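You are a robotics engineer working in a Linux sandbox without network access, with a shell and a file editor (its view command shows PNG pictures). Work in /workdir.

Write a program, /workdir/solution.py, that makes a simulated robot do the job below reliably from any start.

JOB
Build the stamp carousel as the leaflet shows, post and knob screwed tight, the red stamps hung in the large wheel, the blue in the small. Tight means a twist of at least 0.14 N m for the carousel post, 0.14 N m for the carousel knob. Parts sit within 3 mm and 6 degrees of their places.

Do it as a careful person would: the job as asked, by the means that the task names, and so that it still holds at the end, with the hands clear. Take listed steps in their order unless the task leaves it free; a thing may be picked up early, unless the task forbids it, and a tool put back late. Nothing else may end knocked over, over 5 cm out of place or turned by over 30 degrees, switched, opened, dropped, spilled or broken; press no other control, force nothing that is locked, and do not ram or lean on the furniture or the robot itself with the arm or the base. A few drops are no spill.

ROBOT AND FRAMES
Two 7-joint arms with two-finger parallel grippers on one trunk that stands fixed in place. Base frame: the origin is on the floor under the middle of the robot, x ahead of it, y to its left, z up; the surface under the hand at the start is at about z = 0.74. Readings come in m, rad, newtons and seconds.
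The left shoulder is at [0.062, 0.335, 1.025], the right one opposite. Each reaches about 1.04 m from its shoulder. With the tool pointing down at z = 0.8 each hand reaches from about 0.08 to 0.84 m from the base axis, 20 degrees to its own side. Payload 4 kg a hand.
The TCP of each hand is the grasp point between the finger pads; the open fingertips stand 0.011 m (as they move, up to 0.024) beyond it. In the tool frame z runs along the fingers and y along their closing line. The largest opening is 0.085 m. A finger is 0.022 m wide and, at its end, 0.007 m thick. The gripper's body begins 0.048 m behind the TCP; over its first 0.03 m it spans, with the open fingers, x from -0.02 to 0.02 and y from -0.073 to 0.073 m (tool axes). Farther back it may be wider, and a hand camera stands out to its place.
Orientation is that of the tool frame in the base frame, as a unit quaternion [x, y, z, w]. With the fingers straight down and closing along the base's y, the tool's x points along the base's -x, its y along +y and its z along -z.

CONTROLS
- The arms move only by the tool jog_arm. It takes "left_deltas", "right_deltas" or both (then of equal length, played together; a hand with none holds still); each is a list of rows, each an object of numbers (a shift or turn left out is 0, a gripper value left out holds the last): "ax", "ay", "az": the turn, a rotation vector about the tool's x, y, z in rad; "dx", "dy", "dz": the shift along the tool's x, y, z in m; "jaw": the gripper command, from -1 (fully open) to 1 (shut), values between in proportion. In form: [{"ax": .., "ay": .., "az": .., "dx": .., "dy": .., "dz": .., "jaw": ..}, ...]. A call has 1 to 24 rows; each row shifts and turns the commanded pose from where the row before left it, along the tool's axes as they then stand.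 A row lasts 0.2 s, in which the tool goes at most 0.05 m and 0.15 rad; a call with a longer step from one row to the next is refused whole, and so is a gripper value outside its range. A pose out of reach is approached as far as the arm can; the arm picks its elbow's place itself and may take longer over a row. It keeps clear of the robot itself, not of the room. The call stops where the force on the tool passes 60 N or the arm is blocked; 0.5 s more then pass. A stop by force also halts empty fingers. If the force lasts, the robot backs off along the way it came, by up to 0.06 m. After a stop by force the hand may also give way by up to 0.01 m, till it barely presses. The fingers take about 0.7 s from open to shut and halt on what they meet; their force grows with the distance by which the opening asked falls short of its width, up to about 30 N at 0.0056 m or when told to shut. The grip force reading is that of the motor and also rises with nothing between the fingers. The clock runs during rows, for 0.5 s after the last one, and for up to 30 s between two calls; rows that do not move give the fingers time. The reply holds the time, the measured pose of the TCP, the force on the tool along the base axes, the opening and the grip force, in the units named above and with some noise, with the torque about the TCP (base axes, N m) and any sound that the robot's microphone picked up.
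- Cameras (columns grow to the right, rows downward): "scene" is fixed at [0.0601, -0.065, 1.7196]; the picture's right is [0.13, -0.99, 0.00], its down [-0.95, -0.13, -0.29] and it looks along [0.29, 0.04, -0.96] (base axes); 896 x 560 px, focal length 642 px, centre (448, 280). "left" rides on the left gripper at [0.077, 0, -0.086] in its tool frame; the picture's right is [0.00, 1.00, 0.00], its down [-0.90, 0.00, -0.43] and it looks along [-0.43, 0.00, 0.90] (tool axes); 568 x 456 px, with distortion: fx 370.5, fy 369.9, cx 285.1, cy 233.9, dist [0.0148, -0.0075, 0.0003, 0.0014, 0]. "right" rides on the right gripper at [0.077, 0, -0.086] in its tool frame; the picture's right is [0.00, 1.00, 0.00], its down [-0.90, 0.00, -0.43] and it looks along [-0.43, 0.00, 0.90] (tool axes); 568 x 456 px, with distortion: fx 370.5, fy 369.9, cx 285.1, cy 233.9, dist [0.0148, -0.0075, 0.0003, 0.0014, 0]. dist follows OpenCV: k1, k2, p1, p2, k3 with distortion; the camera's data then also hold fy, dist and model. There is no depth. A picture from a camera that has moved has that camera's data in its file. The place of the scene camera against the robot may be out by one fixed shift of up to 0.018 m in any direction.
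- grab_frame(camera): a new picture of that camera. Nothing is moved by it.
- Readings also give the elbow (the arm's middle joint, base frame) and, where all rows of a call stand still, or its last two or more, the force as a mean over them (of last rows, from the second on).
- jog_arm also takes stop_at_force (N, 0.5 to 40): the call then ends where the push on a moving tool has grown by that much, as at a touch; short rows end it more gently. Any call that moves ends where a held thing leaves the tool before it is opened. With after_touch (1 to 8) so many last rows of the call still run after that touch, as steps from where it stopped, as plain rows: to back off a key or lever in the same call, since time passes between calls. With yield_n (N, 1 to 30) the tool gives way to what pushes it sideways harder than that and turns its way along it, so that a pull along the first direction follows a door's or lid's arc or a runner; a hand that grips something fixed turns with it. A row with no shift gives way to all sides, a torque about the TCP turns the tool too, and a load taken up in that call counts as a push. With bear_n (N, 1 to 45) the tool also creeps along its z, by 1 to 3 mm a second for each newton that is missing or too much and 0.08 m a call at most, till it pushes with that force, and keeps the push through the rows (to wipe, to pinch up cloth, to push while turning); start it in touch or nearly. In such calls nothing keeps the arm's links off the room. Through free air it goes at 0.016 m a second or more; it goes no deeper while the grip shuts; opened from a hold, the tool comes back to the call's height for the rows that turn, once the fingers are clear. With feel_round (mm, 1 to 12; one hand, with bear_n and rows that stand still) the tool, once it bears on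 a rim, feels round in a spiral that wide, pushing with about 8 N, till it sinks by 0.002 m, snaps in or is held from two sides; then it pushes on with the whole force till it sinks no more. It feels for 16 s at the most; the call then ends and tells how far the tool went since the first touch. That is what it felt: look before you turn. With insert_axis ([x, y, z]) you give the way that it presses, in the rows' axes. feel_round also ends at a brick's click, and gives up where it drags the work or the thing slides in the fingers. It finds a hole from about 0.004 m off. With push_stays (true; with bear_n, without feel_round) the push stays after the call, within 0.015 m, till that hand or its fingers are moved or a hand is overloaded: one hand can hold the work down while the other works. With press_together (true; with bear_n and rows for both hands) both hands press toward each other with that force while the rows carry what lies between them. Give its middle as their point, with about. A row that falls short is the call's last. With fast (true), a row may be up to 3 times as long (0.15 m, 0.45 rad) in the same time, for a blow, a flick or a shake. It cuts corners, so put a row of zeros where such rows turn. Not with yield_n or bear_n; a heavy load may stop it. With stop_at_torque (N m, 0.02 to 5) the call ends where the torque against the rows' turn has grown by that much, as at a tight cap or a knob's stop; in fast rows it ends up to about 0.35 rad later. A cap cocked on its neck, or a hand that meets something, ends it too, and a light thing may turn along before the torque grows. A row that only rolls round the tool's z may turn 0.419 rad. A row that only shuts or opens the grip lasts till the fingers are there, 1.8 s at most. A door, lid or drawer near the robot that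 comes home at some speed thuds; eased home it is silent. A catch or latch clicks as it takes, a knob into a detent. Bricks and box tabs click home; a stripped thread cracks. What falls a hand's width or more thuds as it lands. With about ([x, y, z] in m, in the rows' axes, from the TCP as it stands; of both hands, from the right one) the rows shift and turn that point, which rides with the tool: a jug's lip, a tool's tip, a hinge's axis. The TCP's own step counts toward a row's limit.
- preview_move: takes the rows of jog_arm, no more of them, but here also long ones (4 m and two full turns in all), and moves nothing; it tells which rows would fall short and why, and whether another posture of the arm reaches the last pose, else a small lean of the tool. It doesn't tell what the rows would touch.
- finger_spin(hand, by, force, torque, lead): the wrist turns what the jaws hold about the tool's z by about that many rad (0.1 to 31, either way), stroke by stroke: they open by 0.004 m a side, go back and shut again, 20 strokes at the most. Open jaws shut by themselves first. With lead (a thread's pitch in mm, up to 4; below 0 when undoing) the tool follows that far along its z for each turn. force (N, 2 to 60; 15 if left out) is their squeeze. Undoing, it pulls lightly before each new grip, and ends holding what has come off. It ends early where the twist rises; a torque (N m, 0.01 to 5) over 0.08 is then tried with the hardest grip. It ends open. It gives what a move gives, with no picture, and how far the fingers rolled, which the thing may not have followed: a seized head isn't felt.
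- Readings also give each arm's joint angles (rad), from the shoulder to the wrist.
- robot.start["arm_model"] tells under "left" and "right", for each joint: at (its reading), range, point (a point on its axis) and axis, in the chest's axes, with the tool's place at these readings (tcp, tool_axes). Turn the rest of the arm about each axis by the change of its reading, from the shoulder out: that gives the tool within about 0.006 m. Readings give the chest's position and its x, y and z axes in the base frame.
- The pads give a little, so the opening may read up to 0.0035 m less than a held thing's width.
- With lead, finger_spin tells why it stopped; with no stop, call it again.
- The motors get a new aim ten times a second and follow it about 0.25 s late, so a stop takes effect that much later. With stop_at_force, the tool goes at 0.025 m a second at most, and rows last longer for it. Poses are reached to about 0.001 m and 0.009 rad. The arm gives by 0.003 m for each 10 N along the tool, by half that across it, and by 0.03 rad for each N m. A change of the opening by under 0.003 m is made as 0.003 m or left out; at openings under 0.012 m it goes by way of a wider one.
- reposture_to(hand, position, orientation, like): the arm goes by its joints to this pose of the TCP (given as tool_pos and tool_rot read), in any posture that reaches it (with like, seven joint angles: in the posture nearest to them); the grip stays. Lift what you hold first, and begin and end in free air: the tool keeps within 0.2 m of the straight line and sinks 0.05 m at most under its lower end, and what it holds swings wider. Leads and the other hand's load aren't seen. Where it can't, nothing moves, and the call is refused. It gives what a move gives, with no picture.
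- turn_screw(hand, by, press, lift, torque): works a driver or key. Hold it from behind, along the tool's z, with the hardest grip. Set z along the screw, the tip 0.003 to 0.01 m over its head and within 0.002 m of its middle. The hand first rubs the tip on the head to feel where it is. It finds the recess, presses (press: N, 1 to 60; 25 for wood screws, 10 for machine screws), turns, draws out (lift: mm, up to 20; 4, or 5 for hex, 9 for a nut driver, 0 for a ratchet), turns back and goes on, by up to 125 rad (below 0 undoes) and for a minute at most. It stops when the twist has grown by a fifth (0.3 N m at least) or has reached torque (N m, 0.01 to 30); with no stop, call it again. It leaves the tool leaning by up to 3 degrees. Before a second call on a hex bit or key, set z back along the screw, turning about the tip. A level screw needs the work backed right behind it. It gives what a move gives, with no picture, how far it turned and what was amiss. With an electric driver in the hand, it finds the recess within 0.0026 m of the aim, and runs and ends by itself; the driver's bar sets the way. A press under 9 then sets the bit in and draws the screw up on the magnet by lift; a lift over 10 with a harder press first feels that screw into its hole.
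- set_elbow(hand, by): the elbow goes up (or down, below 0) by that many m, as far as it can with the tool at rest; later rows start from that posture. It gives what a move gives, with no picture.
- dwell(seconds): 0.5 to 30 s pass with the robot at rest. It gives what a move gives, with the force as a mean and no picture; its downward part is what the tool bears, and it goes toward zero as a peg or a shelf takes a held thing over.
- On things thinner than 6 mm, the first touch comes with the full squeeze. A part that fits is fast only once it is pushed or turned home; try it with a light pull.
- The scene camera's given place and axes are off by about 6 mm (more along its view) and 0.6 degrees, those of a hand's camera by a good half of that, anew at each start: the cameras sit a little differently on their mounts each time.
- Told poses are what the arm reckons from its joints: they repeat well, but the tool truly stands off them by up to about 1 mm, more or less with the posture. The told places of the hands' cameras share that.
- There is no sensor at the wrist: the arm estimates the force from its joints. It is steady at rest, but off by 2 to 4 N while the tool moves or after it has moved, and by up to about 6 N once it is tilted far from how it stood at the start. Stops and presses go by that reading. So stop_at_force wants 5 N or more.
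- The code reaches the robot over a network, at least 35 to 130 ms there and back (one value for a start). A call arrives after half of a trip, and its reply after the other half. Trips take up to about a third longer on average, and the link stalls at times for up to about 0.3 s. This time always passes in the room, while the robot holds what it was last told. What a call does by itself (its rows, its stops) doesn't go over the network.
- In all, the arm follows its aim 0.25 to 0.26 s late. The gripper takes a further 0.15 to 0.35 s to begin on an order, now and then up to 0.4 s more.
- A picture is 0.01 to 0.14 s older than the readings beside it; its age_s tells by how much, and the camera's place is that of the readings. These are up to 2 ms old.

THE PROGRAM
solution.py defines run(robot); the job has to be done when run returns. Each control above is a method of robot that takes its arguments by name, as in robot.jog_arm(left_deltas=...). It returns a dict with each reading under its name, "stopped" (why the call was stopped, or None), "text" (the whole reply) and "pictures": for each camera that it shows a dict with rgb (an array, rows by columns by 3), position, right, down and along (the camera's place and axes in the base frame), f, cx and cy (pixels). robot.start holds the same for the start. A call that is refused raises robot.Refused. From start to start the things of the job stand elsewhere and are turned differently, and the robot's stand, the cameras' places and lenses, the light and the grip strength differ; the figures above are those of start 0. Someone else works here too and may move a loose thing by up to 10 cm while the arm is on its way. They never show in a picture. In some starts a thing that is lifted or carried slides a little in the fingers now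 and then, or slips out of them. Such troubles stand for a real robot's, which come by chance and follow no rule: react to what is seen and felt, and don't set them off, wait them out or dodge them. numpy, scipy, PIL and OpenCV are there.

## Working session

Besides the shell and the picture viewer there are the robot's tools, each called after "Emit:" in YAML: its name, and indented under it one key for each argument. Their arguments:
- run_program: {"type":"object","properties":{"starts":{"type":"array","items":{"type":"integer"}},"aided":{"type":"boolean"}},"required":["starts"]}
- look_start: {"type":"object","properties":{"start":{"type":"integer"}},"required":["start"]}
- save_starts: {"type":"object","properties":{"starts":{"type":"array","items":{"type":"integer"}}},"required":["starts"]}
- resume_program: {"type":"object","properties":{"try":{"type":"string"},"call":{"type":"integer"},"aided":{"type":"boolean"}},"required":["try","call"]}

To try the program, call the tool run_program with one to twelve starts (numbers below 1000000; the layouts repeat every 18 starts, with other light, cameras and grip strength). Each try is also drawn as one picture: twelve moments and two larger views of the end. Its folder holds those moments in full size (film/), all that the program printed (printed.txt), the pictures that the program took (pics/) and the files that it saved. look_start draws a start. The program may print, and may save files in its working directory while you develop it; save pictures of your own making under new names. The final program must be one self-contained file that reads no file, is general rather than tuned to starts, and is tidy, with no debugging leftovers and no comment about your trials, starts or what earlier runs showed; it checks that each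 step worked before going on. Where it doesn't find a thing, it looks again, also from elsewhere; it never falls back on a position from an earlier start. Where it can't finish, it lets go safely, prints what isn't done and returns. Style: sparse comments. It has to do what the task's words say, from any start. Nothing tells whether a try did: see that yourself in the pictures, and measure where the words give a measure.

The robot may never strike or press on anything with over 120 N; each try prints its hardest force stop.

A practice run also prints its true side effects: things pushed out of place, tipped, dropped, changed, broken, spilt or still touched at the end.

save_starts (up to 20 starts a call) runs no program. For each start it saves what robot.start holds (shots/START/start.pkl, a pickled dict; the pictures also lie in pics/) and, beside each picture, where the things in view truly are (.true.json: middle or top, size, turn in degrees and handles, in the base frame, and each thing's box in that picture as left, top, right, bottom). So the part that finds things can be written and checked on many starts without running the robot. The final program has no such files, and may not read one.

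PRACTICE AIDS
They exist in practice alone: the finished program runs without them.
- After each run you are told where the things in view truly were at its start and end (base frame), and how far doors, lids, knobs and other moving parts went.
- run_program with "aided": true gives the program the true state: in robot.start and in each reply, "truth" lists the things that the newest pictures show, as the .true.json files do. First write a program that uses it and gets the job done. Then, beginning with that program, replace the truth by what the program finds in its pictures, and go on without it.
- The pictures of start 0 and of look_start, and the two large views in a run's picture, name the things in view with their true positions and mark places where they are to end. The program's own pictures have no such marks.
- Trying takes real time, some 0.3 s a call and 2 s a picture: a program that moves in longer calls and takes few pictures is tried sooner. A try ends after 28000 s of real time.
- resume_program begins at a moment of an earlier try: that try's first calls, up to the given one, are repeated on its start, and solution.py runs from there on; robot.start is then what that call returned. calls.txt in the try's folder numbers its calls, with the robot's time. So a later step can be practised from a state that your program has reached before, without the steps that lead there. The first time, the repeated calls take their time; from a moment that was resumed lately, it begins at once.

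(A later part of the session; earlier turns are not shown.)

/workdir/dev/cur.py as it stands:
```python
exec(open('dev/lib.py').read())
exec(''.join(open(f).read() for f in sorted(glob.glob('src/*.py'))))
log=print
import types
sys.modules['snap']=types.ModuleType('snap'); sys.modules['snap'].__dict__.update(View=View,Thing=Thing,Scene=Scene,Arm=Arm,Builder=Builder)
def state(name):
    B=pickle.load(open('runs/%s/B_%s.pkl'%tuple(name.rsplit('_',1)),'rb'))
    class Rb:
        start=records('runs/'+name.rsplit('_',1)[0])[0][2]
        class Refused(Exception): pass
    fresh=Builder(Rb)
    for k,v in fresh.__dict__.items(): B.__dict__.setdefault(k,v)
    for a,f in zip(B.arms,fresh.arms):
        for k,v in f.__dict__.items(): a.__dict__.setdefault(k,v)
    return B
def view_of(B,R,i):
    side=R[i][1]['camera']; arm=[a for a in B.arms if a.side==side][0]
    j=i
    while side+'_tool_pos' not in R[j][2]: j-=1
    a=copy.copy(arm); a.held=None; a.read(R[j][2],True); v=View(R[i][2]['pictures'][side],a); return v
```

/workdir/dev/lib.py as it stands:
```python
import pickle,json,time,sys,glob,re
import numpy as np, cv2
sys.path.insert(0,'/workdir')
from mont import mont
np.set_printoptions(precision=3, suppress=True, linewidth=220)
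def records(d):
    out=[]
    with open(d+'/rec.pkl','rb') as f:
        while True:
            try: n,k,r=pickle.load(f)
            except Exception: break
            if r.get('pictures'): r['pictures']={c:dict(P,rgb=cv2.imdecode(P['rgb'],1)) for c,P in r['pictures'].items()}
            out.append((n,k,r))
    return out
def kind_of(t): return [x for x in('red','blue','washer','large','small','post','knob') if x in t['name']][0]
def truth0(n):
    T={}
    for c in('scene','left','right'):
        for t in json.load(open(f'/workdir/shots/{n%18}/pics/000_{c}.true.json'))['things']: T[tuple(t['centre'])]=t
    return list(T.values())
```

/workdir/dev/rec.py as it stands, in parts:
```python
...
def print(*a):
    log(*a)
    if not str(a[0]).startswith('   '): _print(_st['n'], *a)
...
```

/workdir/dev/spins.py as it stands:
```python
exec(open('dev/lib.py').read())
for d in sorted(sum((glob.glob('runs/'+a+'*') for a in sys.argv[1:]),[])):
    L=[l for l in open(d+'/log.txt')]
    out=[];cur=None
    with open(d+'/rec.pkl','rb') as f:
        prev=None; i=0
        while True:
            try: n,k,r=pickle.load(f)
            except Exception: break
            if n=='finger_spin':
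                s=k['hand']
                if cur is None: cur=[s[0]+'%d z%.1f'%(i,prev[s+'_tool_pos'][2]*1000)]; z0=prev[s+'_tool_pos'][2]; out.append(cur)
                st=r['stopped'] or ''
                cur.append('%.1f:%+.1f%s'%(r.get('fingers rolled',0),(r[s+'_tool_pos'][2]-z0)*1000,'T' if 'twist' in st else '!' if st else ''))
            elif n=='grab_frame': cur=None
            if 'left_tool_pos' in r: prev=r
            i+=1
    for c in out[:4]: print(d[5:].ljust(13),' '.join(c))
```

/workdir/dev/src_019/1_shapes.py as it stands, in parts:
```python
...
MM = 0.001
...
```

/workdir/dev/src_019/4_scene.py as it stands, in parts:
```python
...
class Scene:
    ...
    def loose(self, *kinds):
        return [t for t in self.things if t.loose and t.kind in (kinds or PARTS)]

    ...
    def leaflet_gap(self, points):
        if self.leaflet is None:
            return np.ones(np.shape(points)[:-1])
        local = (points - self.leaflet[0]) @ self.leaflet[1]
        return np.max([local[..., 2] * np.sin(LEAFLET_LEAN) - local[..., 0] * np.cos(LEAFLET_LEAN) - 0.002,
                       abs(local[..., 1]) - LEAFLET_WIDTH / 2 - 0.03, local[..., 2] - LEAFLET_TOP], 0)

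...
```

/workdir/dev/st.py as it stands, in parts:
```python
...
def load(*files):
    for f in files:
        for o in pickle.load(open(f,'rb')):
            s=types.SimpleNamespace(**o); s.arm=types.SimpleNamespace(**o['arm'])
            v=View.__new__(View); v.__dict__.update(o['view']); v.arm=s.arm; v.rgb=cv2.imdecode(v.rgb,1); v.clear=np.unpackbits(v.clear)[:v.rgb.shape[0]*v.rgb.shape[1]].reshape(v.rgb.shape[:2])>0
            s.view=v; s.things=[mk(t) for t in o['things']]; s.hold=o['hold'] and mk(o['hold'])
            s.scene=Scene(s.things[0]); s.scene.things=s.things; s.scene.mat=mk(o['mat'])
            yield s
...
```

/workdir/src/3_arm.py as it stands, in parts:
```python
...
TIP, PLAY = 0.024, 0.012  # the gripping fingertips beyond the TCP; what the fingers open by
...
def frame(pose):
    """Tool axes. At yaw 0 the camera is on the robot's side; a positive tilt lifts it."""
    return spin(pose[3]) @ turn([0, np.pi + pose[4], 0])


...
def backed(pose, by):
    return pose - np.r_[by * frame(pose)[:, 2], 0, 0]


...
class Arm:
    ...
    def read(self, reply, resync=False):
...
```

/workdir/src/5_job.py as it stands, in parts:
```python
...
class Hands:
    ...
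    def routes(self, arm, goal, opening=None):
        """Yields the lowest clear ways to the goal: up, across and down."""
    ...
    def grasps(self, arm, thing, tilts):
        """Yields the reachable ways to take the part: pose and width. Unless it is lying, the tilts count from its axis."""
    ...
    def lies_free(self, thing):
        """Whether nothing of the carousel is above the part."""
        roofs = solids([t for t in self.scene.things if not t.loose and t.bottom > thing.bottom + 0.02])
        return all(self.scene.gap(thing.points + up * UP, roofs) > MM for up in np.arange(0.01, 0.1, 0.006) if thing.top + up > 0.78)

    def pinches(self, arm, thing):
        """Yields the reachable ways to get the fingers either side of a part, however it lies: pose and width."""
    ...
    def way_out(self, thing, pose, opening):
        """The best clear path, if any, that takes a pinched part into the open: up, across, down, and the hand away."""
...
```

View /workdir/view/a.png

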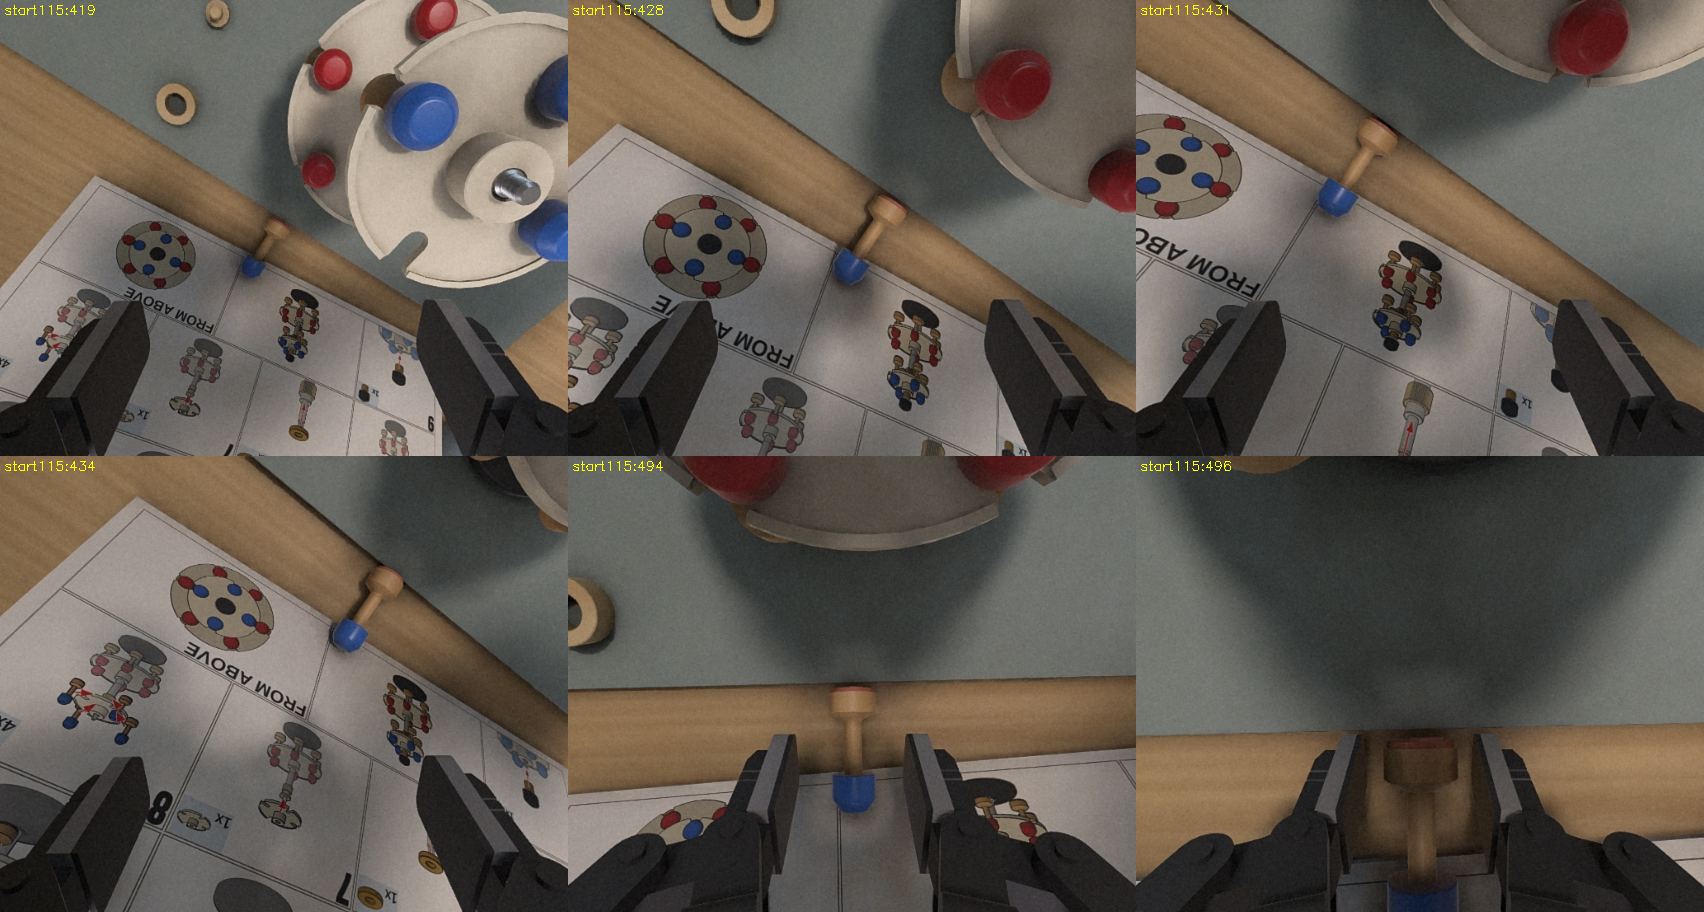

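```bash
cd /workdir && cat dev/t_drag.py; cat > /tmp/t.py <<'EOF'
exec(open('dev/cur.py').read())
B=state('020_start115_444')
S=B.scene; print(S.leaflet, S.base.o, S.mat.o)
t=[t for t in S.loose('blue')][0]; print(t.o,t.axis,np.degrees(t.tilt), t.bottom, S.leaflet_gap(t.points).min(), B.lies_free(t))
for arm in B.arms:
    rs=[(B.room(p,w+PLAY,ignore=[t]),p) for p,w in B.grasps(arm,t,np.arange(-5,6)*0.2)]
    print(arm.side,'grasps',len(rs),[(round(r,4),p) for r,p in sorted(rs,key=lambda o:-o[0])[:4]])
    opts=[]
    for (pose,width),play in itertools.product(B.pinches(arm,t),(PLAY,0.007)):
        room=B.room(pose,width+play,ignore=[t],way=-frame(pose)[:,2])
        if room>MM: opts.append((room,pose,width+play))
    print(len(opts))
    for room,pose,op in sorted(opts,key=lambda o:-o[0])[:20]:
        path=B.way_out(t,pose,op)
        print(round(room,4),pose,round(op,4),None if path is None else path[1]-pose, len(list(B.routes(arm,backed(pose,0.07),op))))
EOF
python /tmp/t.py
```

```text
exec(open('dev/cur.py').read())
class Stop(Exception): pass
def plan(B,thing):
    t0=time.time()
    B.inspect=lambda t:t
    def travel(arm,goal,then=(),opening=None):
        a=copy.copy(arm); a.pose=a.home
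        ok=next(B.routes(a,goal,opening),None) is not None
        print('  travel',arm.side,goal,'route',ok,'opening',opening, 'n then',len(then)); 
        if ok:
            for p in then: print('      ',p)
            print('      room', B.room(then[0],opening,ignore=[thing],way=-frame(then[0])[:,2])); raise Stop
        return False
    B.travel=travel
    try: print('  ->',B.shift(thing))
    except Stop: pass
    print('  %.1fs'%(time.time()-t0))
if __name__=='__main__':
    B=state('016_start15_426'); t=[t for t in B.scene.loose('red')][0]; print('red',t.o,t.axis); plan(B,t)
    B=state('016_start15_374'); t=[t for t in B.scene.loose('red') if t.tilt>1][0]; print('red',t.o,t.axis); plan(B,t)
    B=state('016_start3_951'); t=[t for t in B.scene.loose('blue')][0]; print('blue',t.o,t.axis); plan(B,t)
    B=state('016_start11_349'); t=[t for t in B.scene.loose('washer')][0]; print('washer',t.o,t.axis); plan(B,t)
    B=state('016_start11_313'); t=[t for t in B.scene.loose('washer')][0]; print('washer',t.o,t.axis); plan(B,t)
    B=state('016_start3_597'); t=[t for t in B.scene.loose('small')][0]; print('small',t.o,t.axis); plan(B,t)
(array([0.654, 0.144, 0.74 ]), array([[ 0.998, -0.065,  0.   ],
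       [ 0.065,  0.998,  0.   ],
       [ 0.   ,  0.   ,  1.   ]])) [0.473 0.111 0.749] [0.453 0.11  0.749]
[0.606 0.103 0.749] [ 0.93  -0.024  0.367] 68.48310232524399 0.7385558877392876 0.0005830726788739575 True
left grasps 28 [(np.float64(0.0064), array([ 0.616,  0.103,  0.769, -0.026,  0.2  ])), (0.0, array([ 0.641,  0.103,  0.781, -0.026, -1.   ])), (np.float64(0.0), array([ 0.644,  0.103,  0.782, -0.026, -0.8  ])), (np.float64(0.0), array([0.644, 0.103, 0.782, 3.116, 0.8  ]))]
0
right grasps 22 [(np.float64(0.0), array([ 0.644,  0.103,  0.782, -3.168,  0.8  ])), (np.float64(0.0), array([ 0.641,  0.103,  0.781, -3.168,  1.   ])), (0.0, array([ 0.641,  0.103,  0.781, -0.026, -1.   ])), (np.float64(0.0), array([ 0.644,  0.103,  0.782, -0.026, -0.8  ]))]
0
```

```bash
cd /workdir && cat > dev/yaws.py <<'EOF'
import pickle,glob,sys,numpy as np
def recs(d):
    with open(d+'/rec.pkl','rb') as f:
        while True:
            try: yield pickle.load(f)
            except Exception: return
for d in sys.argv[1:]:
    last={}; print(d)
    for i,(n,k,r) in enumerate(recs(d)):
        tr=r.get('truth') or []
        if isinstance(tr,dict): tr=tr.get('things',tr)
        for t in tr:
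            if 'wheel' in t['name'] and t['centre'][2]>0.84 and abs(t['centre'][2]-(0.845 if 'large' in t['name'] else 0.948))<0.0015:
                key=[x for x in t if 'turn' in x or 'yaw' in x][0]; y=t[key]; p=np.array(t['centre'][:2])
                if t['name'] not in last or abs((y-last[t['name']][0]+180)%360-180)>=2 or np.abs(p-last[t['name']][1]).max()>0.0015:
                    print('  ',i,n,{a:b for a,b in k.items() if 'deltas' not in a},t['name'],y,p); last[t['name']]=y,p
EOF
python dev/yaws.py runs/020_start119 runs/019_start109 runs/019_start110 runs/020_start122 runs/020_start113; python dev/spins.py 020
```

```text
runs/020_start119
   85 jog_arm {'bear_n': 8, 'feel_round': 2} large wheel -91.0 [0.473 0.01 ]
   155 jog_arm {'stop_at_force': 8} large wheel -89.0 [0.473 0.01 ]
   269 jog_arm {'stop_at_force': 8} small wheel -90.0 [0.473 0.01 ]
   369 jog_arm {} large wheel -84.0 [0.471 0.009]
   369 jog_arm {} small wheel -80.0 [0.471 0.009]
   389 finger_spin {'hand': 'right', 'by': 12.566370614359172, 'force': 15, 'torque': 0.2, 'lead': np.float64(1.25)} small wheel -77.0 [0.471 0.009]
   391 finger_spin {'hand': 'right', 'by': 0.5, 'force': 60, 'torque': 0.3, 'lead': np.float64(1.25)} small wheel -79.0 [0.471 0.009]
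runs/019_start109
   175 jog_arm {'bear_n': 8, 'feel_round': 2} large wheel -30.0 [ 0.524 -0.04 ]
   374 jog_arm {'stop_at_force': 8} small wheel -90.0 [ 0.524 -0.04 ]
   444 jog_arm {'stop_at_force': 8} small wheel -92.0 [ 0.524 -0.04 ]
   470 finger_spin {'hand': 'right', 'by': 0.5, 'force': 60, 'torque': 0.3, 'lead': np.float64(1.25)} large wheel -35.0 [ 0.523 -0.04 ]
   470 finger_spin {'hand': 'right', 'by': 0.5, 'force': 60, 'torque': 0.3, 'lead': np.float64(1.25)} small wheel -97.0 [ 0.523 -0.04 ]
runs/019_start110
   120 jog_arm {'stop_at_force': 8} large wheel -90.0 [ 0.523 -0.09 ]
   190 jog_arm {'stop_at_force': 8} large wheel -92.0 [ 0.523 -0.09 ]
   297 jog_arm {'stop_at_force': 8} small wheel 180.0 [ 0.524 -0.09 ]
   393 finger_spin {'hand': 'right', 'by': 12.566370614359172, 'force': 15, 'torque': 0.2, 'lead': np.float64(1.25)} large wheel -96.0 [ 0.525 -0.09 ]
   393 finger_spin {'hand': 'right', 'by': 12.566370614359172, 'force': 15, 'torque': 0.2, 'lead': np.float64(1.25)} small wheel 178.0 [ 0.524 -0.089]
runs/020_start122
   120 jog_arm {'stop_at_force': 8} large wheel -90.0 [0.523 0.06 ]
   251 finger_spin {'hand': 'left', 'by': 12.566370614359172, 'force': 15, 'torque': 0.2, 'lead': np.float64(1.25)} large wheel -92.0 [0.523 0.06 ]
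   298 jog_arm {'stop_at_force': 8} small wheel -90.0 [0.523 0.06 ]
runs/020_start113
   160 jog_arm {'stop_at_force': 8} large wheel 150.0 [0.473 0.11 ]
   356 jog_arm {'stop_at_force': 8} small wheel -90.0 [0.473 0.11 ]
   428 jog_arm {'stop_at_force': 8} small wheel -92.0 [0.473 0.11 ]
020_start102  r275 z935.0 12.6:-1.5 11.9:-3.4T 0.0:-4.1T
020_start102  l425 z1009.2 12.6:+0.2 12.6:-3.0 12.1:-5.5T 0.0:-7.5T
020_start112  r250 z935.5 12.6:-1.3 11.9:-4.3T 0.0:-5.4T
020_start112  r400 z1009.0 12.6:-2.6 12.6:-4.0 11.9:-6.1T 0.0:-7.5T
020_start113  r306 z935.0 12.6:-2.5 12.1:-5.2T 0.5:-5.2 0.5:-4.9 0.0:-4.8T
020_start113  l450 z1008.8 12.6:-6.9 12.6:-5.2 11.9:-7.8T 0.0:-7.5T
020_start114  r249 z930.8 12.6:-2.1 11.9:-3.0T 0.5:-0.6 0.5:-0.6 0.0:-0.9T
020_start114  r445 z1008.7 12.6:-2.9 12.6:-4.5 11.9:-7.9T 0.0:-6.8T
020_start115  l269 z934.7 12.6:-2.1 11.9:-3.2T 0.5:-4.2 0.0:-4.1T
020_start116  r1312 z935.5 12.6:-1.8 11.9:-5.4T 0.3:-5.2T
020_start116  r1452 z1011.7 12.6:-1.8 12.6:-7.7 11.9:-10.5T 0.0:-10.0T
020_start117  r374 z934.7 12.6:-2.0 11.9:-3.2T 0.0:-4.3T
020_start117  l519 z1008.8 12.6:-1.1 10.8:-3.8 12.6:-6.4 1.7:-6.6T 0.0:-7.0T
020_start118  l324 z934.8 12.6:-2.6 12.4:-4.5T 0.0:-4.2T
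020_start118  l466 z1008.7 12.6:-2.1 12.6:-5.3 12.4:-6.4T 0.0:-7.0T
020_start119  r215 z934.3 12.6:-2.7 11.9:-3.3T 0.0:-4.2T
020_start119  r367 z1010.3 4.7:-6.3!
020_start119  r385 z1007.7 12.6:-2.2 12.6:-4.9 7.8:-4.4T 0.0:-5.7T
020_start120  r274 z935.6 12.6:-1.7 11.9:-4.5T 0.0:-5.5T
020_start120  l419 z1009.8 12.6:-2.6 12.6:-5.9 12.1:-7.5T 0.0:-7.9T
020_start121  r266 z934.4 12.6:-2.2 11.9:-3.1T 0.0:-4.0T
020_start121  l410 z1008.9 12.6:-2.3 12.6:-4.9 12.2:-7.6T 0.0:-7.1T
020_start122  l249 z935.0 12.6:-1.9 12.4:-4.4T 0.0:-5.5T
020_start122  r395 z1009.5 12.6:-1.7 12.6:-4.8 12.0:-7.7T 0.0:-8.4T
```

```bash
cd /workdir && wc -l src/*.py && cat build.sh && cat src/3_arm.py
```

```text
  196 src/1_shapes.py
  250 src/2_vision.py
  180 src/3_arm.py
  161 src/4_scene.py
  489 src/5_job.py
  344 src/6_build.py
 1620 total
#!/bin/bash
cd /workdir
if [ "$1" = final ]; then cat src/*.py | grep -v '#DEV' > solution.py; else cat src/*.py dev/snap.py "$@" dev/rec.py > solution.py; fi
python -m py_compile solution.py && wc -l solution.py


# ---------------------------------------------------------------- arms

TIP, PLAY = 0.024, 0.012  # the gripping fingertips beyond the TCP; what the fingers open by


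class Mishap(Exception):
    """A step went wrong and may be tried again."""


def frame(pose):
    """Tool axes. At yaw 0 the camera is on the robot's side; a positive tilt lifts it."""
    return spin(pose[3]) @ turn([0, np.pi + pose[4], 0])


def pose_at(point, in_tool, yaw, tilt):
    """The pose that brings a point of the tool frame to a point of the room."""
    return np.r_[point - frame([0, 0, 0, yaw, tilt]) @ in_tool, yaw, tilt]


def raised(pose, by):
    return pose + [0, 0, by, 0, 0]


def backed(pose, by):
    return pose - np.r_[by * frame(pose)[:, 2], 0, 0]


def level(pose, z):
    return raised(pose, z - pose[2])


def between(start, path, stride, swing):
    for goal in path:
        gap = goal - start
        count = int(np.ceil(max(np.linalg.norm(gap[:3]) / stride, np.hypot(*gap[3:]) / swing, 1)))
        yield from np.linspace(start, goal, count + 1)[1:]
        start = goal


def yaws_like(yaw, period):
    """All yaws that a wrist might have which equal the given one but for whole periods."""
    return yaw % period + period * np.arange(-int(7 / period) - 1, int(7 / period) + 1)


def jaw(opening):
    return float(np.clip(1 - opening / 0.0425, -1, 1))


class Arm:
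    WRIST, REACH = 0.31, 0.715

    def __init__(self, robot, side):
        self.robot, self.side, self.sign = robot, side, 1 if side == 'left' else -1
        self.shoulder = np.add(robot.start['chest position'], robot.start['arm_model'][side]['point'][1])
        self.home = np.array([0.38, 0.50 * self.sign, 1.08, 1.9 * self.sign, 0.0])
        self.held = self.hold = None  # the part in the fingers and its pose in the tool frame
        self.taken_at = self.taken_from = self.gripped = None  # on taking it: the hand's pose, the part's height, the opening
        self.read(robot.start, resync=True)
        camera = robot.start['pictures'][side]
        axes = Rotation.from_matrix(np.array([camera[k] for k in ('right', 'down', 'along')])).as_matrix()
        self.mount, self.eye = ((camera['position'] - self.p) @ self.R, axes @ self.R), np.zeros(6)  # as told, and its error

    def read(self, reply, resync=False):
        self.p = np.array(reply[self.side + '_tool_pos'])
        self.R = Rotation.from_quat(reply[self.side + '_tool_rot']).as_matrix()
        self.opening = reply[self.side + '_opening']
        self.reply = reply #DEV
        if resync:
            # The last joint tells which full turn the yaw is on.
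            yaw = bearing(self.p - self.WRIST * self.R[:, 2] - self.shoulder) + self.sign * (np.pi - reply[self.side + '_joint angles'][6])
            yaw += wrap(bearing(self.R[:, 1]) - np.pi / 2 - yaw)
            self.pose, self.aim = np.r_[self.p, yaw, np.arctan2(self.R[2, 0], -self.R[2, 2])], self.R
        if self.held:
            self.take(self.held, self.hold)
        return reply

    @property
    def dropped(self):
        return self.held is not None and self.opening < 0.006

    def take(self, thing, hold):
        self.held, self.hold = thing, hold
        thing.o, thing.R = self.p + self.R @ hold.o, self.R @ hold.R

    def rows(self, poses):
        p, R, rows = self.pose[:3], self.aim, []
        for pose in poses:
            step = np.r_[(pose[:3] - p) @ R, Rotation.from_matrix(R.T @ frame(pose)).as_rotvec()]
            rows.append(dict(zip(('dx', 'dy', 'dz', 'ax', 'ay', 'az'), map(float, step))))
            p, R = pose[:3], frame(pose)
        return rows

    def send(self, rows, **options):
        return self.robot.jog_arm(**{self.side + '_deltas': rows}, **options)

    def jog(self, poses, opening=None, **options):
        """Plays the poses; tells whether the hand got to the last."""
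        rows = self.rows(poses)
        if opening is not None:
            rows[0]['jaw'] = jaw(opening)
        reply = self.read(self.send(rows, **options))
        self.pose, self.aim = poses[-1], frame(poses[-1])
        miss = np.linalg.norm(self.p - self.pose[:3])
        arrived = not reply['stopped'] and miss < 0.005 and np.abs(self.R - self.aim).max() < 0.04
        if 'left the tool' in (reply['stopped'] or ''):
            reply = self.robot.dwell(seconds=2)
        if not arrived or (miss > 0.002 and not options):
            log('      short', self.side, poses[-1], (self.p - self.pose[:3]) * 1000, reply[self.side + '_force'], (reply['stopped'] or '')[:75]) #DEV
            self.read(reply, resync=True)
        self.check_grip()
        return arrived

    def check_grip(self):
        if self.dropped:
            raise Mishap('the %s slipped out of the fingers' % NAMES[self.held.kind])
        if self.held and self.opening < self.gripped - 0.0015:
            self.gripped = self.opening
            raise Mishap('the %s slid in the fingers' % NAMES[self.held.kind])

    def move(self, *path, stride=0.045, opening=None, **options):
        poses = [pose for a, b in zip((self.pose, *path), path) for pose in (*between(a, [b], stride, 0.135), b)]
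        return all(self.jog(poses[i:i + 24], opening, **options) for i in range(0, len(poses), 24))

    def creep(self, *path, stride=0.005):
        return self.move(*path, stride=stride, stop_at_force=8)

    def can(self, *path):
        rows = self.rows(between(self.pose, path, 0.5, 1.2))
        try:
            return 'every row is in reach' in self.robot.preview_move(**{self.side + '_deltas': rows})
        except self.robot.Refused:
            return False

    def wrist(self, pose):
        return pose[:3] + self.WRIST * (np.cos(pose[4]) * UP + np.sin(pose[4]) * heading(pose[3])) - self.shoulder

    def stretch(self, pose):
        return abs(np.linalg.norm(self.wrist(pose)) - 0.485) / (self.REACH - 0.485)

    def strain(self, pose):
        """A rough measure of how hard the pose is to reach; above 1 it is not worth trying."""
        return max(self.stretch(pose), abs(self.sign * (pose[3] - bearing(self.wrist(pose))) - 3.0) / 2.9)

    def drawn_in(self, pose):
        """The pose, brought toward the shoulder as far as reaching it needs."""
        wrist = self.wrist(pose)
        excess = np.hypot(*wrist[:2]) - np.sqrt(self.REACH ** 2 - wrist[2] ** 2)
        return pose - np.r_[max(excess, 0) * unit(wrist[:2]), 0, 0, 0]

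    def settle(self, pose):
        """Gets to the pose in spite of the joints' friction, by coming down on it anew."""
        self.move(pose, stride=0.01)
        for _ in range(5):
            if apart(self.p, pose) < 0.4 * MM:
                break
            aim = self.pose + 0.7 * np.r_[pose[:2] - self.p[:2], 0, 0, 0]
            self.jog([raised(aim, 0.005), raised(aim, 0.005), aim])

    def feel(self, radius):
        """Bears down and feels round for a hole, then eases off sideways."""
        self.read(self.send([{}], bear_n=8, feel_round=radius), resync=True)
        log('   felt', self.p, self.reply[self.side + '_force']) #DEV
        self.read(self.send([{}] * 5, yield_n=3), resync=True)
        log('   eased', self.p, self.reply[self.side + '_force']) #DEV

    def twist(self, angle, torque, force=15):
        """Turns what is between the fingers; gives the angle rolled and whether the torque was reached."""
        reply = self.robot.finger_spin(hand=self.side, by=angle, force=force, torque=torque, lead=np.sign(angle) * PITCH)
        self.read(reply, resync=True)
        log('   spun', reply.get('fingers rolled'), reply.get('strokes'), self.p, self.opening, reply['stopped']) #DEV
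        self.check_grip()
        return abs(reply['fingers rolled']), 'twist' in (reply['stopped'] or '')

    def grip(self, opening):
        self.read(self.send([{'jaw': jaw(opening)}]))

    def look(self):
        return View(self.robot.grab_frame(camera=self.side)['pictures'][self.side], self)
```

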